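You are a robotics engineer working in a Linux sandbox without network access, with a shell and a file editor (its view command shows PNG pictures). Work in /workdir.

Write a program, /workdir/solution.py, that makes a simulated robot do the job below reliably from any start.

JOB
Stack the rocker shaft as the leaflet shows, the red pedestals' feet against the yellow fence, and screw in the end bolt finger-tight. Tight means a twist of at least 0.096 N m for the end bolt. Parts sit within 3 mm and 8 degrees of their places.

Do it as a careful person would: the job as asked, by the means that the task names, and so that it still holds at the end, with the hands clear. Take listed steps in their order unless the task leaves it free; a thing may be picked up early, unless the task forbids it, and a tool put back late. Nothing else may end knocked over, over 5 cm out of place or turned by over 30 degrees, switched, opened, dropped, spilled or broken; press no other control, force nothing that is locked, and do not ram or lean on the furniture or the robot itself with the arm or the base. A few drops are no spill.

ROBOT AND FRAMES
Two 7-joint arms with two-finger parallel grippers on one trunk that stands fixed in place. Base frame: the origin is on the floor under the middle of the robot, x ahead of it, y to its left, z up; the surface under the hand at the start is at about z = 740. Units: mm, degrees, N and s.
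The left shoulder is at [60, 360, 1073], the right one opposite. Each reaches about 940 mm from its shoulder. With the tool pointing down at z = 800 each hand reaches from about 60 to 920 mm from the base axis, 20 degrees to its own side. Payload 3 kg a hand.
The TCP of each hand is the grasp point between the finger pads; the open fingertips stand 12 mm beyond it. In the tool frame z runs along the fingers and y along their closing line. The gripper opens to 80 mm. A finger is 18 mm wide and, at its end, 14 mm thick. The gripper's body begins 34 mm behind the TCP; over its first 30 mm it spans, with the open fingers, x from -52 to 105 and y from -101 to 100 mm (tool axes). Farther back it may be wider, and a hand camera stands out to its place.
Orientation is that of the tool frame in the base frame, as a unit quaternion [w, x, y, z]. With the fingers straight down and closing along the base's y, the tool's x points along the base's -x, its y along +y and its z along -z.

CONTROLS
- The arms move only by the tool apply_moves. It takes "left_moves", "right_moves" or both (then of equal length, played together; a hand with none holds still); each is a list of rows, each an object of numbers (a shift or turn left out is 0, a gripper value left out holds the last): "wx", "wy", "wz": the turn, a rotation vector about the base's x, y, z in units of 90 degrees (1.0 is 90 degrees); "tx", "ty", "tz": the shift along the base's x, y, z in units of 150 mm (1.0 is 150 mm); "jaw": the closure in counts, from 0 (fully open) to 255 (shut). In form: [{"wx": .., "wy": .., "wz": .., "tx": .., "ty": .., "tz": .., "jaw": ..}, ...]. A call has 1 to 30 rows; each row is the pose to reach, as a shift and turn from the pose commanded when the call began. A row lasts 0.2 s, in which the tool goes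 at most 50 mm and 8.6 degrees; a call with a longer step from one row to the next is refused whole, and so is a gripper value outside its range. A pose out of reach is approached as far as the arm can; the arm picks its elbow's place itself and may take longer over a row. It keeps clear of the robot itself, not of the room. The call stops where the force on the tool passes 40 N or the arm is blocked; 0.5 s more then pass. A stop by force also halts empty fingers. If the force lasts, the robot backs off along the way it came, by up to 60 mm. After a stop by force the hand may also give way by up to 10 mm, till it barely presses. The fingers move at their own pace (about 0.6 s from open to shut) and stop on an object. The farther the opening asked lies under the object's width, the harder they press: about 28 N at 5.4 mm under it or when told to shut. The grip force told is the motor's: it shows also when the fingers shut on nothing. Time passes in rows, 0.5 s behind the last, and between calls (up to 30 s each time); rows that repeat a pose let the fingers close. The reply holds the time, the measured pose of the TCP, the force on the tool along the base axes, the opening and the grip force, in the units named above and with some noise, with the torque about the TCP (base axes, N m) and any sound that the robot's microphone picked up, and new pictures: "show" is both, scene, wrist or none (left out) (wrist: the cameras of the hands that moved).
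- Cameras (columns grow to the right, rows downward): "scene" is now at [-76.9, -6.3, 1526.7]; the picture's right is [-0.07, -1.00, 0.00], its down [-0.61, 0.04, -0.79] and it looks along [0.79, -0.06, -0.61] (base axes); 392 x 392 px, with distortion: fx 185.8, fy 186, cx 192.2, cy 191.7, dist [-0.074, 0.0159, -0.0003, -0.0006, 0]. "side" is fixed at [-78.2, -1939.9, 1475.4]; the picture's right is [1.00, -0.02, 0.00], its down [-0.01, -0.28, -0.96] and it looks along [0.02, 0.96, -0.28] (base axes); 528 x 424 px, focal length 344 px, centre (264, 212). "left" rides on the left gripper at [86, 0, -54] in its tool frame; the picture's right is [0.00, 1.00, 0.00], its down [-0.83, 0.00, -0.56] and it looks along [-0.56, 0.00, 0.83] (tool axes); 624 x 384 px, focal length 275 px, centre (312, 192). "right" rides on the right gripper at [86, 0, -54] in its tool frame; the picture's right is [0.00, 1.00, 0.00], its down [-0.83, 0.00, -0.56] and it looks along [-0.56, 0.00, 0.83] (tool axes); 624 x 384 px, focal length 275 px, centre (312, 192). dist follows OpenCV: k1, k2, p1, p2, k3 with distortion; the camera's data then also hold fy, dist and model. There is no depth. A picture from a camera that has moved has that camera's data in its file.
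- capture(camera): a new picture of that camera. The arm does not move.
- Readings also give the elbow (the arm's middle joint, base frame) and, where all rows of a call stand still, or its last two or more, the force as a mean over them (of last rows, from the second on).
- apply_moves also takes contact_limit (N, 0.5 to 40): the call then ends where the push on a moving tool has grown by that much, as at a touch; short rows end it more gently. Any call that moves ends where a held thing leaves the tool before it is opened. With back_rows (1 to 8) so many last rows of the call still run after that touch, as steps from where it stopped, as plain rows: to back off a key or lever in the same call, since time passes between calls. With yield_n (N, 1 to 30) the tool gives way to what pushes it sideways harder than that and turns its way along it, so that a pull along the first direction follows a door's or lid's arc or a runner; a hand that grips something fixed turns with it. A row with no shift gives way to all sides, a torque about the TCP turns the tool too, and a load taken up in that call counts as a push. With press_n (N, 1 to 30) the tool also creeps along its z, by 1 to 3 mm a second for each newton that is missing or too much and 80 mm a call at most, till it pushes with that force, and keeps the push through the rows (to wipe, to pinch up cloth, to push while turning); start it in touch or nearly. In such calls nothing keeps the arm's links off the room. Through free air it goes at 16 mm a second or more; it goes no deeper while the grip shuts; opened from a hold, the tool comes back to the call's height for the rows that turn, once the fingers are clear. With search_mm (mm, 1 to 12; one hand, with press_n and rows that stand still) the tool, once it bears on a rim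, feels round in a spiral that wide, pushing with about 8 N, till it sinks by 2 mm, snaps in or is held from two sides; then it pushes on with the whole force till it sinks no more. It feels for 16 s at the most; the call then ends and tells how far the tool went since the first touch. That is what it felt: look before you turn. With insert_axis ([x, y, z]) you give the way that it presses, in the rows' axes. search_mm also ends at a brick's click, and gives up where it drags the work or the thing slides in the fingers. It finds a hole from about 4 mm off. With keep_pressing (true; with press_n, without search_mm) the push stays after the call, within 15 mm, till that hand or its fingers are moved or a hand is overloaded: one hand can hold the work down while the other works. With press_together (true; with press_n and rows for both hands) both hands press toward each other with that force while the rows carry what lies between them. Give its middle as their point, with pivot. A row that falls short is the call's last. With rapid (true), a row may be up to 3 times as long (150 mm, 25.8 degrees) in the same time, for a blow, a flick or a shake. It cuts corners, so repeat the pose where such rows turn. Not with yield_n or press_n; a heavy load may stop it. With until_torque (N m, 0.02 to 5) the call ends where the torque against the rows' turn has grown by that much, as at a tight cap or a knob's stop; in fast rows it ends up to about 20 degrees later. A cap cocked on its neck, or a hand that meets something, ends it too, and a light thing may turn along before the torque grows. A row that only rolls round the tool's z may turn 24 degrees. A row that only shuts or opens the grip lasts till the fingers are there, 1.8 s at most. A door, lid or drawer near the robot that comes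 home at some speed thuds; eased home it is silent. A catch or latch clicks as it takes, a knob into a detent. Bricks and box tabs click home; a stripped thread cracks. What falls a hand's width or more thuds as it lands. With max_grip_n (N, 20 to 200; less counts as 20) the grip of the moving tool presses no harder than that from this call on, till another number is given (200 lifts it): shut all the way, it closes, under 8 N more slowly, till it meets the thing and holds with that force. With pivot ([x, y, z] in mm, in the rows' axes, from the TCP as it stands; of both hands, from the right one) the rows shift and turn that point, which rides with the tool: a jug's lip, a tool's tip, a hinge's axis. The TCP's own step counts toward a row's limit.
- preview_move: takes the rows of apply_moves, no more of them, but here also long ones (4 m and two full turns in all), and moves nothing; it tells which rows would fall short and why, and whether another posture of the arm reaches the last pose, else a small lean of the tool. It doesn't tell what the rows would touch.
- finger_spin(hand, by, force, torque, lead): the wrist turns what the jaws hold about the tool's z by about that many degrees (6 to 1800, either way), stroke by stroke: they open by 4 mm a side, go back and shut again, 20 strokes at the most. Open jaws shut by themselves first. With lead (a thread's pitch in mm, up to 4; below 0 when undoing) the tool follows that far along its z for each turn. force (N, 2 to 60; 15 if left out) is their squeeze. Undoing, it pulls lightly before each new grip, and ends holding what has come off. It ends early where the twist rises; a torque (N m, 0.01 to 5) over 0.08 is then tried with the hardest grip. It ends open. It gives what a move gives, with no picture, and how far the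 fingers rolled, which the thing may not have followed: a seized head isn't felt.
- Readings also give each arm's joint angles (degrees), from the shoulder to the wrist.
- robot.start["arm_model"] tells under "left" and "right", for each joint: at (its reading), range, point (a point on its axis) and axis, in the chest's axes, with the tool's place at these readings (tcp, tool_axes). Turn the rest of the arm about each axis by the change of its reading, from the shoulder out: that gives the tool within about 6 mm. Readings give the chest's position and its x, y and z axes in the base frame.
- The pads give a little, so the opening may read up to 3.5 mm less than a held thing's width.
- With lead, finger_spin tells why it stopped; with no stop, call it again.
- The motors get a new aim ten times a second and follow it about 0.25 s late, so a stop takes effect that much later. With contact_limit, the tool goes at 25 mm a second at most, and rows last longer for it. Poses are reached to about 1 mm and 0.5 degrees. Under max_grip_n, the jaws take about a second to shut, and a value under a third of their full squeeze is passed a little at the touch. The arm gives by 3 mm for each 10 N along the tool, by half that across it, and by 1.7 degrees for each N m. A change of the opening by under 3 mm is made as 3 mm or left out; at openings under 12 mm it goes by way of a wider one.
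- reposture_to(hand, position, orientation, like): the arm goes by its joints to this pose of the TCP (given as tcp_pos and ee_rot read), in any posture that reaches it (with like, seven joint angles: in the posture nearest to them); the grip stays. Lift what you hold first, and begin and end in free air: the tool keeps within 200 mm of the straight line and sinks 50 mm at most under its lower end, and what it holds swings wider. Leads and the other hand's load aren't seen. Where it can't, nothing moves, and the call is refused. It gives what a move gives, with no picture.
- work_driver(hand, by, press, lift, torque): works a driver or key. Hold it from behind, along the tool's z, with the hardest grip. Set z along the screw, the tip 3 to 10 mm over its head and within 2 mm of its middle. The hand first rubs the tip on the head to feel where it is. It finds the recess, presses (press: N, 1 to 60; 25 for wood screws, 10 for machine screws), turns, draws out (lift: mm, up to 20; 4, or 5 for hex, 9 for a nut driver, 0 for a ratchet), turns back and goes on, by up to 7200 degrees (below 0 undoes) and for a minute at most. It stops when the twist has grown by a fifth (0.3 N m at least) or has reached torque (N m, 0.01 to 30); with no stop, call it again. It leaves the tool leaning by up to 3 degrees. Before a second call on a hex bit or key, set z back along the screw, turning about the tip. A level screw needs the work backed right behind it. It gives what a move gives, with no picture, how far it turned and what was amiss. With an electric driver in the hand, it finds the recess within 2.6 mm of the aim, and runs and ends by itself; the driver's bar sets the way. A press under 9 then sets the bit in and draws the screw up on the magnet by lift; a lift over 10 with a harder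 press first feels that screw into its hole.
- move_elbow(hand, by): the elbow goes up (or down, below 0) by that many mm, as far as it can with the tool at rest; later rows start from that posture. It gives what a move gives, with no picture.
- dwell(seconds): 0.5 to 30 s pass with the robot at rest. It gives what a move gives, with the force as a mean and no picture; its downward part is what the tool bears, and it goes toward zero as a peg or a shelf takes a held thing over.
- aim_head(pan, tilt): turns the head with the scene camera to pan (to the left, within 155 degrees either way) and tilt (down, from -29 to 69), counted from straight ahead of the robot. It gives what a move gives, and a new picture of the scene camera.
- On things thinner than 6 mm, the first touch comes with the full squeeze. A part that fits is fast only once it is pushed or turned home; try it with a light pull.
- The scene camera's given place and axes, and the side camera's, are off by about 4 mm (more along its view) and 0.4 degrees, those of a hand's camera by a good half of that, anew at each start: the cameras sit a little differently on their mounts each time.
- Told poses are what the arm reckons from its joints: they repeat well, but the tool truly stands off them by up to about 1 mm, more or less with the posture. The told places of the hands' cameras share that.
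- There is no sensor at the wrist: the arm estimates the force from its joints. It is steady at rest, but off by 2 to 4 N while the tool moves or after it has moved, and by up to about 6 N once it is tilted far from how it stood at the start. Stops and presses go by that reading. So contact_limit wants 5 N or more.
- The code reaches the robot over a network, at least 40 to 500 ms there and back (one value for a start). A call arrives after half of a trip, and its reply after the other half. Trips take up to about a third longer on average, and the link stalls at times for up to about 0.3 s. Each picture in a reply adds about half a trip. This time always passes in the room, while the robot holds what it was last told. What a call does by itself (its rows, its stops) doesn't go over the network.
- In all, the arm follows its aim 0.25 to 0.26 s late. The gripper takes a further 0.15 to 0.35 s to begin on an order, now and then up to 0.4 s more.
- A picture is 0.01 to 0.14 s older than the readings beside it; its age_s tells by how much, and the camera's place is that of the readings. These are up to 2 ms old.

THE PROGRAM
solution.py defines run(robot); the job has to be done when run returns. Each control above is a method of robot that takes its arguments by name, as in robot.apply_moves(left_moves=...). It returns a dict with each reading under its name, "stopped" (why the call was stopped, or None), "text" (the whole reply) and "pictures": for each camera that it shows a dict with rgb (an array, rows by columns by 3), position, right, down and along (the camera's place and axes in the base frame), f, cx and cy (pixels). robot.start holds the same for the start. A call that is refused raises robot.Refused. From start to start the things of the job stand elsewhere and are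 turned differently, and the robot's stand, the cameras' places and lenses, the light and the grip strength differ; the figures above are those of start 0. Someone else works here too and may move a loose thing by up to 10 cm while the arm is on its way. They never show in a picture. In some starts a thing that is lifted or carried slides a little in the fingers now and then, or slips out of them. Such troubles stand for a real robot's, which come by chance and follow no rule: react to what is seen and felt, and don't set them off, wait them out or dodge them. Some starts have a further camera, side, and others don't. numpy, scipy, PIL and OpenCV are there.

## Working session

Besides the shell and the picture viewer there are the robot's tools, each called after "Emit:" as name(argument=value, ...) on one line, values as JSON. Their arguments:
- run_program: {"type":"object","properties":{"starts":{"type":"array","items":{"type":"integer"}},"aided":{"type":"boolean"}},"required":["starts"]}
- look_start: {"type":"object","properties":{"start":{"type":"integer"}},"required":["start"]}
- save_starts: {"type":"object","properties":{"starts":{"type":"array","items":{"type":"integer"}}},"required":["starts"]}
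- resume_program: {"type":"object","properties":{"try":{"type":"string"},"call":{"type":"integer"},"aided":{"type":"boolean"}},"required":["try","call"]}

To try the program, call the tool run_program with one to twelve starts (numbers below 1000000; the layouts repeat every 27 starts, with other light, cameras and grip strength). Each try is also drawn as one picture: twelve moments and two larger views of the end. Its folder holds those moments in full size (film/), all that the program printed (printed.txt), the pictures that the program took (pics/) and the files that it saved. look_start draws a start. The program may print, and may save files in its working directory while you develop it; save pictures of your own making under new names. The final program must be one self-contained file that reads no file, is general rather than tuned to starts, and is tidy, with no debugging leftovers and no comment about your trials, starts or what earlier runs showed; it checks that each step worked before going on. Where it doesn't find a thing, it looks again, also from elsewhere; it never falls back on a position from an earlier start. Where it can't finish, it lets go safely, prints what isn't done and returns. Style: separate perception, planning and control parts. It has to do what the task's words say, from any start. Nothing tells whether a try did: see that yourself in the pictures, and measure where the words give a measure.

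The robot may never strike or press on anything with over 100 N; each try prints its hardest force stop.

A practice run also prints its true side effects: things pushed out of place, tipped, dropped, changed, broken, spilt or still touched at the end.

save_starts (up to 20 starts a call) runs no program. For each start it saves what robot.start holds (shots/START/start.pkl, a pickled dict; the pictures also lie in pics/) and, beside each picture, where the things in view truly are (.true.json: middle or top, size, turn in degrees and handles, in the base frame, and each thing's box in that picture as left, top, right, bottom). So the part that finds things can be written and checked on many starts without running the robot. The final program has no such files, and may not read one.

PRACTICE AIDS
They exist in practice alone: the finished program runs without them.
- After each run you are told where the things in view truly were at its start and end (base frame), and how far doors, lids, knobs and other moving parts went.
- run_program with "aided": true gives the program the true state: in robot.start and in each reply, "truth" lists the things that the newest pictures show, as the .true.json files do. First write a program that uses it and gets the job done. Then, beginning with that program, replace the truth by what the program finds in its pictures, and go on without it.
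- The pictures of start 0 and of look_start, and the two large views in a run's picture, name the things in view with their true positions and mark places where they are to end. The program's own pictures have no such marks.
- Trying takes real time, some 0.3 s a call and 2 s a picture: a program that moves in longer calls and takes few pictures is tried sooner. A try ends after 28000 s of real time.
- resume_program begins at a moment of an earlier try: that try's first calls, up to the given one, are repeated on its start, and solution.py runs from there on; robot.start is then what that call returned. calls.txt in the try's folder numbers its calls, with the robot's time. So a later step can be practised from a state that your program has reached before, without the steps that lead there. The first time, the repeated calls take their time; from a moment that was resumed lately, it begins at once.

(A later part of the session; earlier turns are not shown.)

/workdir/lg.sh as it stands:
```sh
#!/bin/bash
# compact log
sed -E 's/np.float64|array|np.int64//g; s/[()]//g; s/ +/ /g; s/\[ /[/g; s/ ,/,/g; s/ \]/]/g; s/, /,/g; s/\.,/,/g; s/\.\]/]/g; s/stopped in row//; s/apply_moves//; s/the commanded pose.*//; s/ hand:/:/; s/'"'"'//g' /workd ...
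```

Emit:
run_program(starts=[75,78,53,42,36,37,38,40], aided=true)

```text
start 75: the program ran to its end; ended at 2060 s after 683 calls; force stops 1, the hardest at 40 N; side effects: none; picture: runs/038_start75/film.png
truly, at the start (base frame, mm): exhaust rocker middle [614.0, 132.0, 747.0], turned 87.0 degrees; rocker pedestal middle [702.0, -201.0, 749.0], turned -27.0 degrees; intake rocker middle [530.0, -70.0, 747.0], turned -2.0 degrees; spacer spring middle [855.0, -81.0, 750.0], turned 34.0 degrees; intake rocker middle [680.0, 117.0, 747.0], turned -90.0 degrees; rocker pedestal middle [702.0, -344.0, 749.0], turned -113.0 degrees; exhaust rocker middle [654.0, -7.0, 747.0], turned -82.0 degrees; copper ring middle [521.0, -146.0, 766.0], turned -56.0 degrees; oil feed banjo middle [799.0, -487.0, 745.0], turned 84.0 degrees; copper ring middle [546.0, -189.0, 766.0], turned -65.0 degrees; exhaust rocker middle [774.0, 34.0, 747.0], turned -62.0 degrees; rocker pedestal middle [772.0, -252.0, 749.0], turned -93.0 degrees; intake rocker middle [740.0, 125.0, 747.0], turned -113.0 degrees; spacer spring middle [841.0, -298.0, 750.0], turned 84.0 degrees; intake rocker middle [795.0, -102.0, 747.0], turned 78.0 degrees; rocker pedestal middle [813.0, -350.0, 749.0], turned -71.0 degrees
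truly, at the end (base frame, mm): exhaust rocker middle [709.0, -105.0, 781.0], turned -89.0 degrees; rocker pedestal middle [702.0, -201.0, 749.0], turned -27.0 degrees; intake rocker middle [709.0, -105.0, 813.0], turned -89.0 degrees; spacer spring middle [855.0, -81.0, 750.0], turned 34.0 degrees; intake rocker middle [709.0, -105.0, 847.0], turned -89.0 degrees; rocker pedestal middle [718.0, -100.0, 863.0], turned -92.0 degrees; exhaust rocker middle [708.0, -105.0, 879.0], turned -88.0 degrees; oil feed banjo middle [703.0, -100.0, 896.0], turned -92.0 degrees; exhaust rocker middle [709.0, -105.0, 913.0], turned -87.0 degrees; rocker pedestal middle [718.0, -100.0, 797.0], turned -92.0 degrees; intake rocker middle [740.0, 125.0, 747.0], turned -113.0 degrees; spacer spring middle [710.0, -100.0, 830.0], turned 75.0 degrees; intake rocker middle [708.0, -105.0, 945.0], turned -88.0 degrees; rocker pedestal middle [718.0, -100.0, 929.0], turned -91.0 degrees; exhaust rocker middle [818.0, 143.0, 747.0], turned 91.0 degrees; thrust washer middle [571.0, -233.0, 766.0], turned -54.0 degrees
Stopped because the blue spring doesn't get to its place. Not done: fit the blue spring, fit the silver rocker, fit the red pedestal, fit the black rocker, fit the black washer, fit the end bolt.

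start 78: the program ran to its end; ended at 2569 s after 830 calls; force stops 0; side effects: none; picture: runs/038_start78/film.png
truly, at the start (base frame, mm): exhaust rocker middle [633.0, 187.0, 747.0], turned -3.0 degrees; rocker pedestal middle [751.0, -201.0, 749.0], turned 102.0 degrees; intake rocker middle [584.0, 42.0, 747.0], turned 16.0 degrees; spacer spring middle [852.0, -56.0, 750.0], turned 128.0 degrees; intake rocker middle [699.0, 163.0, 747.0], turned -92.0 degrees; rocker pedestal middle [746.0, -317.0, 749.0], turned -72.0 degrees; exhaust rocker middle [678.0, 48.0, 747.0], turned -73.0 degrees; copper ring middle [655.0, -175.0, 766.0], turned -86.0 degrees; oil feed banjo middle [632.0, -77.0, 745.0], turned 28.0 degrees; copper ring middle [655.0, -225.0, 766.0], turned -95.0 degrees; exhaust rocker middle [783.0, 62.0, 747.0], turned -59.0 degrees; rocker pedestal middle [838.0, -180.0, 749.0], turned -5.0 degrees; intake rocker middle [773.0, 217.0, 747.0], turned -106.0 degrees; spacer spring middle [553.0, -90.0, 750.0], turned 87.0 degrees; intake rocker middle [862.0, 83.0, 747.0], turned 99.0 degrees; rocker pedestal middle [863.0, -280.0, 749.0], turned -24.0 degrees
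truly, at the end (base frame, mm): exhaust rocker middle [759.0, -55.0, 879.0], turned -89.0 degrees; rocker pedestal middle [768.0, -50.0, 929.0], turned -91.0 degrees; intake rocker middle [759.0, -55.0, 813.0], turned -90.0 degrees; intake rocker middle [758.0, -55.0, 847.0], turned -88.0 degrees; rocker pedestal middle [768.0, -50.0, 863.0], turned -90.0 degrees; exhaust rocker middle [758.0, -55.0, 913.0], turned -89.0 degrees; exhaust rocker middle [758.0, -55.0, 1011.0], turned -91.0 degrees; rocker pedestal middle [768.0, -50.0, 797.0], turned -90.0 degrees; intake rocker middle [758.0, -55.0, 945.0], turned -90.0 degrees; intake rocker middle [758.0, -55.0, 979.0], turned -91.0 degrees; rocker pedestal middle [768.0, -50.0, 995.0], turned -92.0 degrees; exhaust rocker middle [759.0, -55.0, 781.0], turned -89.0 degrees; file-fit piston ring middle [380.0, 750.0, 901.0], turned 177.0 degrees; peg board middle [655.0, -250.0, 754.0], turned -90.0 degrees
Done: the shaft is stacked and its end bolt is tight.

start 53: the program ran to its end; ended at 1973 s after 827 calls; force stops 0; side effects: none; picture: runs/038_start53/film.png
truly, at the start (base frame, mm): exhaust rocker middle [543.0, 59.0, 747.0], turned 152.0 degrees; rocker pedestal middle [706.0, -192.0, 749.0], turned 156.0 degrees; intake rocker middle [560.0, -62.0, 747.0], turned 94.0 degrees; intake rocker middle [667.0, 150.0, 747.0], turned -80.0 degrees; rocker pedestal middle [728.0, -302.0, 749.0], turned 73.0 degrees; exhaust rocker middle [674.0, 11.0, 747.0], turned 98.0 degrees; copper ring middle [605.0, -225.0, 766.0], turned -86.0 degrees; oil feed banjo middle [582.0, -470.0, 745.0], turned -47.0 degrees; copper ring middle [605.0, -275.0, 766.0], turned -95.0 degrees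; exhaust rocker middle [608.0, -65.0, 747.0], turned -94.0 degrees; rocker pedestal middle [783.0, -210.0, 749.0], turned 25.0 degrees; intake rocker middle [763.0, 109.0, 747.0], turned -57.0 degrees; spacer spring middle [814.0, -127.0, 750.0], turned 81.0 degrees; intake rocker middle [798.0, -1.0, 747.0], turned 104.0 degrees; rocker pedestal middle [732.0, -371.0, 749.0], turned 164.0 degrees; exhaust rocker middle [835.0, 129.0, 747.0], turned -77.0 degrees
truly, at the end (base frame, mm): exhaust rocker middle [708.0, -105.0, 879.0], turned -87.0 degrees; rocker pedestal middle [718.0, -100.0, 797.0], turned -92.0 degrees; intake rocker middle [708.0, -105.0, 813.0], turned -90.0 degrees; spacer spring middle [710.0, -100.0, 830.0], turned -147.0 degrees; intake rocker middle [708.0, -105.0, 847.0], turned -90.0 degrees; rocker pedestal middle [718.0, -100.0, 863.0], turned -91.0 degrees; exhaust rocker middle [708.0, -105.0, 1011.0], turned -90.0 degrees; oil feed banjo middle [703.0, -100.0, 896.0], turned -91.0 degrees; copper ring middle [710.0, -100.0, 903.0], turned 36.0 degrees; exhaust rocker middle [709.0, -105.0, 781.0], turned -88.0 degrees; rocker pedestal middle [718.0, -100.0, 995.0], turned -90.0 degrees; intake rocker middle [709.0, -105.0, 945.0], turned -90.0 degrees; spacer spring middle [710.0, -101.0, 962.0], turned 147.0 degrees; intake rocker middle [708.0, -105.0, 979.0], turned -91.0 degrees; rocker pedestal middle [718.0, -100.0, 929.0], turned -90.0 degrees; exhaust rocker middle [708.0, -105.0, 913.0], turned -89.0 degrees
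Done: the shaft is stacked and its end bolt is tight.

start 42: the program ran to its end; ended at 1809 s after 702 calls; force stops 0; side effects: none; picture: runs/038_start42/film.png
truly, at the start (base frame, mm): exhaust rocker middle [491.0, 141.0, 747.0], turned -54.0 degrees; rocker pedestal middle [708.0, -100.0, 749.0], turned -159.0 degrees; intake rocker middle [540.0, 37.0, 747.0], turned -11.0 degrees; spacer spring middle [562.0, -43.0, 750.0], turned -122.0 degrees; intake rocker middle [593.0, 189.0, 747.0], turned -50.0 degrees; rocker pedestal middle [724.0, -287.0, 749.0], turned 25.0 degrees; exhaust rocker middle [618.0, 94.0, 747.0], turned -73.0 degrees; copper ring middle [591.0, -122.0, 766.0], turned -84.0 degrees; oil feed banjo middle [499.0, -218.0, 745.0], turned 115.0 degrees; copper ring middle [593.0, -172.0, 766.0], turned -93.0 degrees; exhaust rocker middle [733.0, 90.0, 747.0], turned -69.0 degrees; rocker pedestal middle [837.0, -136.0, 749.0], turned -16.0 degrees; intake rocker middle [760.0, 183.0, 747.0], turned 80.0 degrees; spacer spring middle [846.0, -28.0, 750.0], turned -93.0 degrees; intake rocker middle [829.0, 87.0, 747.0], turned 52.0 degrees; rocker pedestal middle [836.0, -222.0, 749.0], turned -97.0 degrees
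truly, at the end (base frame, mm): exhaust rocker middle [708.0, -5.0, 879.0], turned -88.0 degrees; rocker pedestal middle [718.0, 0.0, 797.0], turned -90.0 degrees; intake rocker middle [708.0, -5.0, 813.0], turned -87.0 degrees; intake rocker middle [709.0, -5.0, 847.0], turned -88.0 degrees; rocker pedestal middle [718.0, 0.0, 929.0], turned -91.0 degrees; exhaust rocker middle [709.0, -5.0, 781.0], turned -89.0 degrees; oil feed banjo middle [703.0, 0.0, 896.0], turned -91.0 degrees; exhaust rocker middle [708.0, -5.0, 1011.0], turned -90.0 degrees; rocker pedestal middle [718.0, 0.0, 863.0], turned -90.0 degrees; intake rocker middle [708.0, -5.0, 945.0], turned -87.0 degrees; intake rocker middle [708.0, -5.0, 979.0], turned -90.0 degrees; rocker pedestal middle [718.0, 0.0, 995.0], turned -90.0 degrees; exhaust rocker middle [709.0, -5.0, 913.0], turned -90.0 degrees; thrust washer middle [710.0, -1.0, 1020.0], turned -102.0 degrees; end bolt middle [710.0, 0.0, 1024.0], turned -149.0 degrees
Done: the shaft is stacked and its end bolt is tight.

start 36: the program ran to its end; ended at 1917 s after 675 calls; force stops 0; side effects: none; picture: runs/038_start36/film.png
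truly, at the start (base frame, mm): exhaust rocker middle [460.0, -2.0, 747.0], turned -147.0 degrees; rocker pedestal middle [730.0, -236.0, 749.0], turned -150.0 degrees; intake rocker middle [558.0, -59.0, 747.0], turned -90.0 degrees; spacer spring middle [516.0, -279.0, 750.0], turned 4.0 degrees; intake rocker middle [557.0, 126.0, 747.0], turned -126.0 degrees; rocker pedestal middle [691.0, -310.0, 749.0], turned -158.0 degrees; exhaust rocker middle [624.0, 6.0, 747.0], turned 47.0 degrees; copper ring middle [605.0, -180.0, 766.0], turned -84.0 degrees; oil feed banjo middle [436.0, -201.0, 745.0], turned -72.0 degrees; copper ring middle [607.0, -230.0, 766.0], turned -93.0 degrees; exhaust rocker middle [753.0, 33.0, 747.0], turned 138.0 degrees; rocker pedestal middle [826.0, -232.0, 749.0], turned 142.0 degrees; intake rocker middle [621.0, 131.0, 747.0], turned -92.0 degrees; spacer spring middle [573.0, -444.0, 750.0], turned 115.0 degrees; intake rocker middle [800.0, -123.0, 747.0], turned 94.0 degrees; rocker pedestal middle [718.0, -384.0, 749.0], turned -41.0 degrees
truly, at the end (base frame, mm): exhaust rocker middle [708.0, -105.0, 879.0], turned -88.0 degrees; rocker pedestal middle [718.0, -100.0, 863.0], turned -91.0 degrees; intake rocker middle [708.0, -105.0, 813.0], turned -90.0 degrees; spacer spring middle [710.0, -100.0, 830.0], turned 79.0 degrees; intake rocker middle [708.0, -105.0, 847.0], turned -88.0 degrees; rocker pedestal middle [718.0, -100.0, 929.0], turned -90.0 degrees; exhaust rocker middle [709.0, -105.0, 781.0], turned -89.0 degrees; exhaust rocker middle [708.0, -105.0, 913.0], turned -88.0 degrees; rocker pedestal middle [718.0, -100.0, 797.0], turned -91.0 degrees; intake rocker middle [709.0, -105.0, 945.0], turned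 -89.0 degrees; intake rocker middle [708.0, -105.0, 979.0], turned -90.0 degrees; rocker pedestal middle [718.0, -101.0, 995.0], turned -91.0 degrees; exhaust rocker middle [708.0, -105.0, 1011.0], turned -90.0 degrees; end bolt middle [710.0, -100.0, 1024.0], turned 91.0 degrees; file-fit piston ring middle [330.0, 700.0, 901.0], turned 177.0 degrees; peg board middle [607.0, -255.0, 754.0], turned -88.0 degrees
Done: the shaft is stacked and its end bolt is tight.

start 37: the program ran to its end; ended at 2004 s after 695 calls; force stops 1, the hardest at 40 N; side effects: none; picture: runs/038_start37/film.png
truly, at the start (base frame, mm): exhaust rocker middle [548.0, 284.0, 747.0], turned -63.0 degrees; rocker pedestal middle [688.0, -36.0, 749.0], turned -117.0 degrees; intake rocker middle [527.0, 141.0, 747.0], turned -115.0 degrees; spacer spring middle [725.0, -265.0, 750.0], turned 64.0 degrees; intake rocker middle [645.0, 287.0, 747.0], turned -95.0 degrees; rocker pedestal middle [713.0, -170.0, 749.0], turned -147.0 degrees; exhaust rocker middle [642.0, 167.0, 747.0], turned 151.0 degrees; copper ring middle [605.0, -52.0, 766.0], turned -86.0 degrees; oil feed banjo middle [522.0, -80.0, 745.0], turned 42.0 degrees; copper ring middle [606.0, -102.0, 766.0], turned -95.0 degrees; exhaust rocker middle [742.0, 181.0, 747.0], turned 130.0 degrees; rocker pedestal middle [815.0, -11.0, 749.0], turned 9.0 degrees; intake rocker middle [713.0, 312.0, 747.0], turned -94.0 degrees; spacer spring middle [576.0, 13.0, 750.0], turned -123.0 degrees; intake rocker middle [827.0, 119.0, 747.0], turned -116.0 degrees; rocker pedestal middle [785.0, -88.0, 749.0], turned 87.0 degrees
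truly, at the end (base frame, mm): exhaust rocker middle [708.0, 45.0, 913.0], turned -88.0 degrees; rocker pedestal middle [718.0, 50.0, 863.0], turned -91.0 degrees; intake rocker middle [708.0, 45.0, 813.0], turned -88.0 degrees; spacer spring middle [710.0, 50.0, 962.0], turned 125.0 degrees; intake rocker middle [708.0, 45.0, 847.0], turned -88.0 degrees; rocker pedestal middle [718.0, 50.0, 797.0], turned -89.0 degrees; exhaust rocker middle [709.0, 45.0, 781.0], turned -89.0 degrees; oil feed banjo middle [703.0, 50.0, 896.0], turned -89.0 degrees; copper ring middle [710.0, 50.0, 903.0], turned -34.0 degrees; exhaust rocker middle [709.0, 45.0, 879.0], turned -90.0 degrees; rocker pedestal middle [718.0, 50.0, 995.0], turned -90.0 degrees; intake rocker middle [708.0, 45.0, 979.0], turned -89.0 degrees; spacer spring middle [710.0, 49.0, 830.0], turned -54.0 degrees; intake rocker middle [708.0, 45.0, 945.0], turned -88.0 degrees; rocker pedestal middle [718.0, 50.0, 929.0], turned -90.0 degrees; exhaust rocker middle [708.0, 45.0, 1011.0], turned -89.0 degrees
Stopped because the bolt doesn't tighten on its seat. Not done: fit the end bolt.

start 38: the program ran to its end; ended at 1714 s after 617 calls; force stops 0; side effects: none; picture: runs/038_start38/film.png
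truly, at the start (base frame, mm): exhaust rocker middle [423.0, 94.0, 747.0], turned -129.0 degrees; rocker pedestal middle [631.0, -153.0, 749.0], turned -90.0 degrees; intake rocker middle [472.0, -44.0, 747.0], turned -170.0 degrees; spacer spring middle [622.0, -307.0, 750.0], turned 45.0 degrees; intake rocker middle [549.0, 95.0, 747.0], turned -90.0 degrees; rocker pedestal middle [636.0, -229.0, 749.0], turned 156.0 degrees; exhaust rocker middle [610.0, 49.0, 747.0], turned -121.0 degrees; copper ring middle [535.0, -152.0, 766.0], turned -78.0 degrees; oil feed banjo middle [755.0, -340.0, 745.0], turned 3.0 degrees; copper ring middle [542.0, -201.0, 766.0], turned -87.0 degrees; exhaust rocker middle [697.0, 44.0, 747.0], turned -90.0 degrees; rocker pedestal middle [725.0, -162.0, 749.0], turned 144.0 degrees; intake rocker middle [582.0, 200.0, 747.0], turned -93.0 degrees; intake rocker middle [765.0, 0.0, 747.0], turned -164.0 degrees; rocker pedestal middle [736.0, -274.0, 749.0], turned -97.0 degrees; exhaust rocker middle [649.0, 164.0, 747.0], turned -98.0 degrees
truly, at the end (base frame, mm): exhaust rocker middle [659.0, -55.0, 781.0], turned -89.0 degrees; rocker pedestal middle [668.0, -50.0, 995.0], turned -90.0 degrees; intake rocker middle [658.0, -55.0, 813.0], turned -88.0 degrees; intake rocker middle [658.0, -55.0, 847.0], turned -88.0 degrees; rocker pedestal middle [668.0, -50.0, 797.0], turned -91.0 degrees; exhaust rocker middle [658.0, -55.0, 1011.0], turned -90.0 degrees; exhaust rocker middle [658.0, -55.0, 879.0], turned -88.0 degrees; rocker pedestal middle [668.0, -50.0, 863.0], turned -90.0 degrees; intake rocker middle [658.0, -55.0, 945.0], turned -88.0 degrees; intake rocker middle [658.0, -55.0, 979.0], turned -90.0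 degrees; rocker pedestal middle [668.0, -50.0, 929.0], turned -89.0 degrees; exhaust rocker middle [658.0, -55.0, 913.0], turned -90.0 degrees; peg board middle [546.0, -226.0, 754.0], turned -82.0 degrees
Done: the shaft is stacked and its end bolt is tight.

start 40: the program ran to its end; ended at 1555 s after 610 calls; force stops 0; side effects: none; picture: runs/038_start40/film.png
truly, at the start (base frame, mm): exhaust rocker middle [525.0, 235.0, 747.0], turned -55.0 degrees; rocker pedestal middle [690.0, -150.0, 749.0], turned 123.0 degrees; intake rocker middle [593.0, 104.0, 747.0], turned 8.0 degrees; spacer spring middle [842.0, -259.0, 750.0], turned 39.0 degrees; intake rocker middle [663.0, 229.0, 747.0], turned -90.0 degrees; rocker pedestal middle [617.0, -240.0, 749.0], turned 73.0 degrees; exhaust rocker middle [668.0, 142.0, 747.0], turned -95.0 degrees; copper ring middle [523.0, -10.0, 766.0], turned -64.0 degrees; oil feed banjo middle [676.0, -311.0, 745.0], turned 112.0 degrees; copper ring middle [542.0, -56.0, 766.0], turned -73.0 degrees; exhaust rocker middle [747.0, 94.0, 747.0], turned 90.0 degrees; rocker pedestal middle [813.0, -96.0, 749.0], turned 160.0 degrees; intake rocker middle [736.0, 227.0, 747.0], turned 45.0 degrees; spacer spring middle [805.0, -342.0, 750.0], turned -53.0 degrees; intake rocker middle [804.0, 71.0, 747.0], turned -82.0 degrees; rocker pedestal middle [689.0, -219.0, 749.0], turned -109.0 degrees
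truly, at the end (base frame, mm): exhaust rocker middle [709.0, -5.0, 781.0], turned -89.0 degrees; rocker pedestal middle [718.0, 0.0, 797.0], turned -91.0 degrees; intake rocker middle [708.0, -5.0, 813.0], turned -88.0 degrees; intake rocker middle [708.0, -5.0, 945.0], turned -88.0 degrees; rocker pedestal middle [718.0, 0.0, 929.0], turned -92.0 degrees; exhaust rocker middle [708.0, -5.0, 913.0], turned -89.0 degrees; exhaust rocker middle [708.0, -5.0, 1011.0], turned -90.0 degrees; rocker pedestal middle [718.0, 0.0, 995.0], turned -90.0 degrees; intake rocker middle [708.0, -5.0, 847.0], turned -89.0 degrees; intake rocker middle [708.0, -5.0, 979.0], turned -90.0 degrees; rocker pedestal middle [718.0, 0.0, 863.0], turned -91.0 degrees; exhaust rocker middle [708.0, -5.0, 879.0], turned -87.0 degrees; thrust washer middle [710.0, 0.0, 1020.0], turned -85.0 degrees; end bolt middle [710.0, 0.0, 1024.0], turned 150.0 degrees; file-fit piston ring middle [330.0, 800.0, 901.0], turned 177.0 degrees
Done: the shaft is stacked and its end bolt is tight.
```

```bash
cd /workdir; ./lg.sh 038_start75 | grep -E "PRINT|ACTION|SURVEY|MISS|cpu" | cut -c1-200 | head -110
```

```text
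[15 55] SURVEY#1 True 20 [709.8 -99.9 740] 0.0 {left: [709.8,-100.1,1021.9],right: [709.8,-99.7,1022.1]} [end bolt,[580.5,-290,754],0.0]
[15 55] ACTION 0 black rocker drag,right,blue spring,[845.3,-49.1,810.7,198,-20.8,-55.1],room 11,open 80,[864.8,-113.8,740],0.0 78s
[22 98] PRINT Trouble: the hand touched something.
[39 149] SURVEY#3 True 20 [709.8 -99.9 740] 0.0 {left: [709.8,-100.1,1021.9],right: [709.8,-99.7,1022.1]} [end bolt,[580.5,-290,754],0.0]
[39 149] ACTION 0 black rocker carry,right,red pedestal,[770,-251.4,755.5,87,0,0],room 26,open 56,[450,-225,740],0.0 108s
[59 228] ACTION 0 black rocker drag,right,blue spring,[855.5,-52.1,812.3,168,0,-59.6],room 10,open 80,[823.3,-227.7,740],0.0 8s
[61 242] PRINT Trouble: the blue spring needs another approach.
[66 252] ACTION 0 black rocker drag,right,blue spring,[852.4,-56.7,812.6,194.2,-16.6,-54.3],room 13,open 80,[767.6,-237.1,750.4],90 34s
[68 286] PRINT Trouble: the blue spring needs another approach.
[73 297] ACTION 0 black rocker drag,right,silver rocker,[814.7,-109.6,779.8,115.1,30.3,-25],room 9,open 47,[791,-256.5,740],0.0 45s
[90 370] ACTION 0 black rocker stack,right,black rocker,[607.8,131.7,753.5,-3,0,0],room 30,open 80,None 49s
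[128 494] ACTION 1 red pedestal stack,right,red pedestal,[467.5,-224.7,758,180.4,0,0],room 30,open 51,None 1s
[140 522] PRINT Trouble: the fingers didnt close on it.
[157 571] SURVEY#21 True 19 [709.8 -99.9 740] 0.0 {left: [709.8,-100.1,1021.9],right: [709.8,-99.7,1022.1]} [end bolt,[580.5,-290,754],0.0]
[157 571] ACTION 1 red pedestal stack,right,red pedestal,[421.4,-157.1,758,184.5,0,0],room 30,open 51,None 1s
[185 648] ACTION 2 silver rocker stack,left,silver rocker,[529.1,-65.8,755.1,-91.5,-15,0],room 30,open 80,None 0s
[204 695] MISS left [705.6 -105.1 1007.5 -179.9 -79. 0] [713.3 -108. 1008.7 -179.7 -79. 0.1] [26.8 38.7 18.7 90.9 -120.8 52.6 -51.1]
[220 733] ACTION 3 blue spring stack,right,blue spring,[839.2,-298.3,755.1,195,-15,0],room 30,open 34,None 2s
[248 799] ACTION 4 silver rocker stack,left,silver rocker,[682.3,116,755.1,-180,-15,0],room 30,open 80,None 1s
[267 842] MISS left [705.7 -105.1 1007.5 -179.8 -79. 0] [711.8 -111.1 1008.5 -179.9 -78.8 0.2] [27.4 38.7 18.3 90.7 -120.5 52.2 -51]
[283 877] ACTION 5 red pedestal stack,right,red pedestal,[709.6,-347.4,758,157.5,0,0],room 30,open 51,None 0s
[311 941] ACTION 6 black rocker carry,right,black rocker,[654,-2,753.5,97.5,0,0],room 17,open 38,[450,-225,740],0.0 6s
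[329 988] ACTION 6 black rocker stack,right,black rocker,[454.2,-230,753.5,180.2,0,0],room 30,open 80,None 1s
[352 1042] ACTION 7 copper ring stack,right,copper ring,[520.9,-145.3,772,120,0,0],room 30,open 36,None 1s
[378 1100] ACTION 8 brass banjo stack,right,brass banjo,[790,-486.5,753.5,-9,0,0],room 30,open 40,None 0s
[405 1161] ACTION 9 copper ring stack,right,copper ring,[546.1,-189.3,772,120,0,0],room 30,open 36,None 1s
[428 1212] ACTION 10 black rocker stack,right,black rocker,[776.3,35.6,755.1,207,-15,0],room 4,open 80,None 2s
[455 1280] ACTION 11 red pedestal stack,right,red pedestal,[821.5,-346.5,758,199.5,0,0],room 30,open 51,None 1s
[478 1330] ACTION 12 silver rocker stack,right,silver rocker,[788.3,-244.4,753.5,-9,0,0],room 24,open 80,None 0s
[506 1395] ACTION 13 blue spring None 109s
[506 1395] PRINT Trouble: there is no way to get at the blue spring.
[529 1474] SURVEY#96 True 7 [709.8 -99.9 740] 0.0 {left: [709.8,-100.1,1021.9],right: [709.8,-99.7,1022.1]} [end bolt,[580.5,-290,754],0.0]
[529 1474] ACTION 13 blue spring None 109s
[529 1474] PRINT Trouble: there is no way to get at the blue spring.
[549 1553] SURVEY#97 True 7 [709.8 -99.9 740] 0.0 {left: [709.8,-100.1,1021.9],right: [709.8,-99.7,1022.1]} [end bolt,[580.5,-290,754],0.0]
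[549 1553] ACTION 13 blue spring None 94s
[549 1553] PRINT Trouble: there is no way to get at the blue spring.
[572 1632] SURVEY#98 True 8 [709.8 -99.9 740] 0.0 {left: [709.8,-100.1,1021.9],right: [709.8,-99.7,1022.1]} [end bolt,[580,-290,754],0.0]
[572 1632] ACTION 13 blue spring None 91s
[572 1632] PRINT Trouble: there is no way to get at the blue spring.
[592 1710] SURVEY#99 True 7 [709.8 -99.9 740] 0.0 {left: [709.8,-100.1,1021.9],right: [709.8,-99.7,1022.1]} [end bolt,[580.5,-290,754],0.0]
[592 1710] ACTION 13 blue spring None 104s
[592 1710] PRINT Trouble: there is no way to get at the blue spring.
[612 1786] SURVEY#100 True 7 [709.8 -99.9 740] 0.0 {left: [709.8,-100.1,1021.9],right: [709.8,-99.7,1022.1]} [end bolt,[580.5,-290,754],0.0]
[612 1786] ACTION 13 blue spring None 92s
[612 1786] PRINT Trouble: there is no way to get at the blue spring.
[632 1862] SURVEY#101 True 7 [709.8 -99.9 740] 0.0 {left: [709.8,-100.1,1021.9],right: [709.8,-99.7,1022.1]} [end bolt,[580.5,-290,754],0.0]
[632 1862] ACTION 13 blue spring None 104s
[632 1862] PRINT Trouble: there is no way to get at the blue spring.
[655 1941] SURVEY#102 True 7 [709.8 -99.9 740] 0.0 {left: [709.8,-100.1,1021.9],right: [709.8,-99.7,1022.1]} [end bolt,[580.5,-290,754],0.0]
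[655 1941] ACTION 13 blue spring None 93s
[655 1941] PRINT Trouble: there is no way to get at the blue spring.
[675 2018] SURVEY#103 True 7 [709.8 -99.9 740] 0.0 {left: [709.8,-100.1,1021.9],right: [709.8,-99.7,1022.1]} [end bolt,[580,-290,754],0.0]
[675 2018] ACTION 13 blue spring None 93s
[675 2018] PRINT Trouble: there is no way to get at the blue spring.
[683 2060] PRINT Stopped because the blue spring doesnt get to its place. Not done: fit the blue spring,fit the silver rocker,fit the red pedestal,fit the black rocker,fit the black washer,fit the end
[683 2060] cpu 1440.359978 rss 371
```

```bash
cd /workdir && ./lg.sh 038_start37 | tail -32 | cut -c1-260; for s in 78 53 42 36 37 38 40; do echo == $s; ./lg.sh 038_start$s | grep -E "PRINT|MISS|cpu" | cut -c1-160 | head -20; done
```

```text
[610 1623] ACTION 16 black rocker stack,left,black rocker,[515.4,169.5,753.5,-89.7,0,0],room 30,open 80,None 0s
[612 1630] table#120 black rocker 1 s0.60 [510.7,165,740],89,0.0 moved [0.3 -0.5 -0] err [0.7,-1.2,-0],-0.7,0
[613 1633] table#121 black rocker 2 s0.62 [510.8,165,740],89,0.0 moved [0.1 0. -0] err [0.8,-1.2,-0],-0.6,0
[618 1648] hand#122 s0.32 black rocker [-0.1,0,-0.2],-0.1,-1.0 w 67.9 true tilt 34
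[625 1660] shaft#123 black rocker s0.50 [-0,0.2,-0.8],0.4 true [0.3,0.6,-0.9],1.0,0
[625 1660] shaft#124 silver rocker s0.00 None true [0.3,0.6,-0.9],1.0,0
[625 1660] shaft#125 black rocker s0.50 [-0,0.2,-0.8],0.4 true [0.3,0.6,-0.9],1.0,0
[630 1668] ACTION 17 black washer stack,left,black washer,[606,-151,775,-120,0,0],room 30,open 40,None 1s
[635 1678] table#126 black washer 1 s0.78 [605.6,-152.8,764],0,0.0 moved [-0.4 -1.8 -0] err [-0.4,-0.8,-0],-6.0,0
[636 1680] table#127 black washer 2 s0.78 [605.5,-152.8,764],-1,0.0 moved [-0.1 -0. 0] err [-0.5,-0.8,0],-7.4,0
[641 1692] hand#128 s0.46 black washer [0.3,-0,-0],0.1,0.2 w 26.5 true tilt 34
[648 1706] shaft#129 black washer s0.65 [0,0.3,-0.4],2.3 true [0.2,0.6,-0.9],37.0,0
[648 1706] shaft#130 black rocker s0.48 [0.2,-1.9,-2.1],0.8 true [0.3,0.6,-0.9],1.0,0
[651 1714] shaft#131 black rocker s0.38 [0.7,0.2,0.1],1.9 true [1.3,0.6,-0.9],1.0,0
[652 1716] shaft#132 silver rocker s0.50 [-0.8,-1,2],3.1 true [0.1,0.1,0.1],2.0,0
[653 1718] shaft#133 silver rocker s0.45 [-0.2,-0.3,0.3],2.8 true [0.2,0.7,-0.9],2.0,0
[654 1720] shaft#134 black rocker s0.41 [1.5,-0,0.2],1.1 true [1.2,-0,0.1],0.0,0
[655 1722] shaft#135 brass banjo s0.44 [0.1,-0.2,2.2],2.1 true [0.7,0.7,-0.9],1.0,0
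[656 1724] shaft#136 black rocker s0.45 [0.1,0.2,-0.2],2.3 true [0.2,0.7,-0.9],2.0,0
[657 1726] shaft#137 silver rocker s0.44 [0.1,-0,0.2],2.7 true [0.2,0.7,-0.9],2.0,0
[658 1728] shaft#138 silver rocker s0.40 [0.1,0.1,0.1],1.1 true [0.3,0.6,-0.9],1.0,0
[660 1733] ACTION 18 end bolt stack,right,end bolt,[560,-240.5,766,96,0,0],room 30,open 32,None 0s
[667 1750] table#139 end bolt 1 s0.52 [561.3,-240,740],4,0.0 moved [1.3 0.5 0] err None
[668 1755] table#140 end bolt 2 s0.49 [561,-239.6,740],5,0.0 moved [-0.3 0.4 0] err None
[673 1772] hand#141 s0.22 end bolt [0.1,-0,-0.3],-0.6,-1.1 w 16.1 true tilt None
[677 1782] stop  6 [705.1 49.8 1049.6] [0.6 0.4 -2.2] 16.1  9 right: the force on the tool changed by as much as was asked; the commanded 
[680 1787] stop  6 [709.9 50. 1047.4] [0.2 1.6 -0.6] 16.1  11 right: the force on the tool changed by as much as was asked; the commanded
[684 1796] stop  6 [709.8 50.2 1046.9] [-1.6 -1. -0.5] 16.1  8 right: the force on the tool changed by as much as was asked; the commanded 
[687 1947] stop finger_spin None [710.3 50.6 1041.8] [-1.7 1.3 -3.3] 26.2 the twist at the wrist rose to the torque asked for
[688 1989] stop finger_spin None [709.9 50.5 1042.7] [0.3 1.6 -1.7] 26.2 the twist at the wrist rose to the torque asked for
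[695 2004] PRINT Stopped because the bolt doesnt tighten on its seat. Not done: fit the end bolt.
[695 2004] cpu 318.157171 rss 358
== 78
[61 268] PRINT Trouble: the blue spring isnt where it was left.
[230 658] PRINT Trouble: the fingers didnt close on it.
[514 1326] PRINT Trouble: the blue spring needs another approach.
[518 1368] PRINT Trouble: the blue spring needs another approach.
[522 1409] PRINT Trouble: the blue spring needs another approach.
[527 1454] PRINT Trouble: the blue spring needs another approach.
[532 1498] PRINT Trouble: the blue spring needs another approach.
[537 1546] PRINT Trouble: the blue spring needs another approach.
[546 1598] PRINT Trouble: the blue spring needs another approach.
[551 1644] PRINT Trouble: the blue spring needs another approach.
[556 1692] PRINT Trouble: the blue spring needs another approach.
[560 1733] PRINT Trouble: the blue spring needs another approach.
[571 1793] PRINT Trouble: the blue spring isnt where it was left.
[830 2569] PRINT Done: the shaft is stacked and its end bolt is tight.
[830 2569] cpu 1152.400838 rss 375
== 53
[263 620] PRINT Trouble: it has slid in the fingers.
[284 661] PRINT Trouble: it has slid in the fingers.
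[305 702] PRINT Trouble: it has slid in the fingers.
[411 909] PRINT Trouble: it has slid in the fingers.
[532 1142] MISS left [706.3 -104.5 1006.7 -180.1 -75. 0] [711.4 -109.7 1006.5 -180.1 -74.9 0.5] [25.9 38.5 19.2 90.3 -117. 48.9 -54.2]
[556 1221] PRINT Trouble: the blue spring needs another approach.
[827 1973] PRINT Done: the shaft is stacked and its end bolt is tight.
[827 1973] cpu 329.267288 rss 337
== 42
[88 244] PRINT Trouble: the fingers didnt close on it.
[613 1425] PRINT Trouble: the end bolt needs another approach.
[702 1808] PRINT Done: the shaft is stacked and its end bolt is tight.
[702 1808] cpu 329.390276 rss 354
== 36
[567 1472] PRINT Trouble: the end bolt needs another approach.
[675 1916] PRINT Done: the shaft is stacked and its end bolt is tight.
[675 1916] cpu 195.317716 rss 337
== 37
[101 363] PRINT Trouble: the red pedestal isnt where it was left.
[262 785] PRINT Trouble: the fingers landed on something.
[695 2004] PRINT Stopped because the bolt doesnt tighten on its seat. Not done: fit the end bolt.
[695 2004] cpu 318.157171 rss 358
== 38
[617 1714] PRINT Done: the shaft is stacked and its end bolt is tight.
[617 1714] cpu 271.004354 rss 337
== 40
[610 1555] PRINT Done: the shaft is stacked and its end bolt is tight.
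[610 1555] cpu 172.731392 rss 337
```

```bash
cd /workdir && for s in 78 53 42 36 37 38 40; do echo == $s; ./lg.sh 038_start$s | awk '/ACTION 18/{f=1} f' | grep -E "stop|ACTION|PRINT" | cut -c1-110 | tail -12; done; tail -25 runs/038_start37/calls.txt
```

```text
== 78
[797 2313] ACTION 18 end bolt stack,right,end bolt,[699,-375,766,129,0,0],room 30,open 32,None 0s
[809 2344] stop  6 [755.2 -49.4 1049.5] [-2.4 -0.8 1.2] 16.2  8 right: the force on the tool changed by as muc
[812 2349] stop  6 [760.1 -50.3 1047.3] [-2.5 -1.3 1.2] 16.2  10 right: the force on the tool changed by as mu
[815 2355] stop  6 [759.6 -49.9 1047] [-1.5 -0.5 -1.5] 16.2  7 right: the force on the tool changed by as much
[819 2507] stop finger_spin None [760.1 -49.5 1039.2] [-1.6 1.5 -0.4] 26.7 the twist at the wrist rose to the 
[820 2552] stop finger_spin None [760. -49.9 1039.5] [-0.7 0.7 0.3] 27.5 the twist at the wrist rose to the to
[830 2569] PRINT Done: the shaft is stacked and its end bolt is tight.
== 53
[777 1706] ACTION 18 end bolt stack,right,end bolt,[545.5,-397.5,766,147,0,0],room 30,open 32,None 0s
[794 1744] stop  6 [704.7 -99.6 1049.3] [0.5 -0.3 2.3] 15.9  7 right: the force on the tool changed by as much
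[797 1747] stop  6 [708.6 -99.2 1049.4] [0. -0.2 1] 15.9  7 right: the force on the tool changed by as much as
[800 1751] stop  6 [711.7 -100. 1049.5] [0.9 1. 1] 15.9  5 right: the force on the tool changed by as much as 
[803 1755] stop  6 [707.2 -99.5 1049.5] [-0.4 0.6 -0.4] 15.9  8 right: the force on the tool changed by as muc
[806 1758] stop  6 [710.6 -97.7 1049.6] [1.2 -0.6 2] 15.9  7 right: the force on the tool changed by as much a
[809 1762] stop  6 [709.3 -100.7 1047.3] [-0.7 -0.7 1.4] 15.9  7 right: the force on the tool changed by as mu
[812 1768] stop  6 [707.9 -98.6 1046.9] [0.6 1.6 0.3] 15.9  7 right: the force on the tool changed by as much 
[816 1922] stop finger_spin None [708.8 -99.6 1042.1] [1.3 0.2 0.6] 26.4 the twist at the wrist rose to the to
[817 1957] stop finger_spin None [709.2 -99. 1042.1] [0. -0.3 0.4] 27.0 the twist at the wrist rose to the tor
[827 1973] PRINT Done: the shaft is stacked and its end bolt is tight.
== 42
[666 1569] stop  6 [710.1 1.2 1049.4] [-1.1 -0.3 0] 16.0  10 left: the force on the tool changed by as much as
[669 1573] stop  6 [712.6 -0.1 1049.5] [-1.8 -0.1 0.3] 16.0  10 left: the force on the tool changed by as much
[672 1578] stop  6 [708.4 0.8 1049.5] [-0.9 -1.5 1.3] 16.0  9 left: the force on the tool changed by as much a
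[675 1582] stop  6 [711.2 1.8 1049.4] [0. -0.2 0] 16.0  10 left: the force on the tool changed by as much as w
[678 1587] stop  6 [709.1 -0.8 1049.4] [0.4 0.3 0.4] 16.0  9 left: the force on the tool changed by as much as
[681 1591] stop  6 [709.8 2. 1049.4] [-2.4 -1.4 -0.6] 16.0  10 left: the force on the tool changed by as much 
[684 1595] stop  6 [710.6 -1.7 1047.1] [-2.7 -0.5 0.8] 16.0  10 left: the force on the tool changed by as much
[687 1601] stop  6 [709.2 1. 1046.8] [-6.2 1.7 -0.1] 16.0  6 left: the force on the tool changed by as much as
[688 1602] stop  6 [709.2 0.9 1046.8] [-5.1 2.4 -0.3] 16.0  2 left: the force on the tool changed by as much a
[691 1764] stop finger_spin None [710.9 -0. 1042.6] [-1.9 -0.3 0.1] 27.2 the twist at the wrist rose to the to
[692 1792] stop finger_spin None [710.6 0.4 1042.1] [-1. -0.8 -0.4] 26.2 the twist at the wrist rose to the to
[702 1808] PRINT Done: the shaft is stacked and its end bolt is tight.
== 36
[567 1472] PRINT Trouble: the end bolt needs another approach.
[572 1484] ACTION 18 end bolt carry,right,end bolt,[555,-333.5,756.4,177,26,0],room 30,open 37,[484.6,-165,755
[593 1537] ACTION 18 end bolt carry,right,end bolt,[499.4,-166.8,756.2,2.3,-39.4,0],room 8,open 37,[489.6,-170
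[603 1574] stop  5 [492.8 -167.2 755.2] [-1.5 0. 1.6] 22.6  8 right: the force on the tool changed by as much 
[611 1594] ACTION 18 end bolt carry,left,end bolt,[496.8,-166.1,755.1,-152.7,3.5,0],room 30,open 37,[510,165,7
[634 1660] ACTION 18 end bolt stack,right,end bolt,[509.8,164.4,766,133.4,0,0],room 30,open 32,None 0s
[651 1707] stop  6 [705.3 -100.5 1049.6] [0. -0.7 1.9] 15.9  9 right: the force on the tool changed by as much
[654 1713] stop  6 [710. -99.9 1047.5] [0.6 1.4 1.8] 15.9  9 right: the force on the tool changed by as much a
[657 1720] stop  6 [710.3 -100.3 1047] [0.1 1. 3.6] 15.9  7 right: the force on the tool changed by as much as
[661 1879] stop finger_spin None [709.9 -101.2 1040.7] [-0.2 0.2 1.1] 26.4 the twist at the wrist rose to the 
[662 1892] stop finger_spin None [709.8 -100.8 1040.8] [-0.3 -1.7 1.8] 26.4 the twist at the wrist rose to the
[675 1916] PRINT Done: the shaft is stacked and its end bolt is tight.
== 37
[660 1733] ACTION 18 end bolt stack,right,end bolt,[560,-240.5,766,96,0,0],room 30,open 32,None 0s
[677 1782] stop  6 [705.1 49.8 1049.6] [0.6 0.4 -2.2] 16.1  9 right: the force on the tool changed by as much 
[680 1787] stop  6 [709.9 50. 1047.4] [0.2 1.6 -0.6] 16.1  11 right: the force on the tool changed by as much 
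[684 1796] stop  6 [709.8 50.2 1046.9] [-1.6 -1. -0.5] 16.1  8 right: the force on the tool changed by as much
[687 1947] stop finger_spin None [710.3 50.6 1041.8] [-1.7 1.3 -3.3] 26.2 the twist at the wrist rose to the t
[688 1989] stop finger_spin None [709.9 50.5 1042.7] [0.3 1.6 -1.7] 26.2 the twist at the wrist rose to the to
[695 2004] PRINT Stopped because the bolt doesnt tighten on its seat. Not done: fit the end bolt.
== 38
[581 1479] ACTION 18 end bolt stack,right,end bolt,[475.5,-294,766,129,0,0],room 30,open 32,None 0s
[593 1514] stop  6 [656.2 -50.3 1049.3] [0.1 0.7 3.5] 16.3  9 right: the force on the tool changed by as much 
[596 1519] stop  6 [660.2 -50. 1047] [0.7 1.2 3] 16.3  9 right: the force on the tool changed by as much as wa
[599 1525] stop  6 [660.5 -50.3 1046.5] [0.7 2.2 2.2] 16.3  5 right: the force on the tool changed by as much 
[603 1679] stop finger_spin None [660.2 -50.5 1038.3] [1.2 2.2 2.2] 26.6 the twist at the wrist rose to the to
[604 1691] stop finger_spin None [660.3 -50.2 1038.4] [0.5 -1.1 2.6] 26.6 the twist at the wrist rose to the t
[617 1714] PRINT Done: the shaft is stacked and its end bolt is tight.
== 40
[577 1332] ACTION 18 end bolt stack,right,end bolt,[609,-354,766,144,0,0],room 30,open 32,None 0s
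[589 1365] stop  6 [704.9 -0.2 1049.4] [0.5 -1.2 -0.5] 16.2  10 right: the force on the tool changed by as muc
[592 1370] stop  6 [710. -0.8 1047] [0.1 -0.1 -0.4] 16.2  9 right: the force on the tool changed by as much as
[595 1376] stop  6 [709.7 -0.3 1046.5] [-0.3 -1. -1.3] 16.2  7 right: the force on the tool changed by as much
[599 1526] stop finger_spin None [710.2 0.2 1038] [0.2 -1.1 -0.4] 26.4 the twist at the wrist rose to the torq
[600 1538] stop finger_spin None [710.2 0.5 1038] [-0.7 -0.6 -1.1] 26.4 the twist at the wrist rose to the tor
[610 1555] PRINT Done: the shaft is stacked and its end bolt is tight.
671 1763.2 s apply_moves
672 1765.8 s apply_moves
673 1771.7 s apply_moves
674 1776.9 s apply_moves
675 1778.0 s apply_moves
676 1779.3 s apply_moves
677 1781.9 s apply_moves
678 1782.9 s apply_moves
679 1784.2 s apply_moves
680 1787.2 s apply_moves
681 1788.7 s apply_moves
682 1791.5 s apply_moves
683 1793.8 s apply_moves
684 1796.2 s apply_moves
685 1865.6 s finger_spin
686 1925.7 s finger_spin
687 1946.8 s finger_spin
688 1988.6 s finger_spin
689 1990.3 s apply_moves
690 1991.6 s apply_moves
691 1996.1 s apply_moves
692 1997.1 s apply_moves
693 1999.0 s reposture_to
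694 2000.2 s apply_moves
695 2003.7 s apply_moves
```

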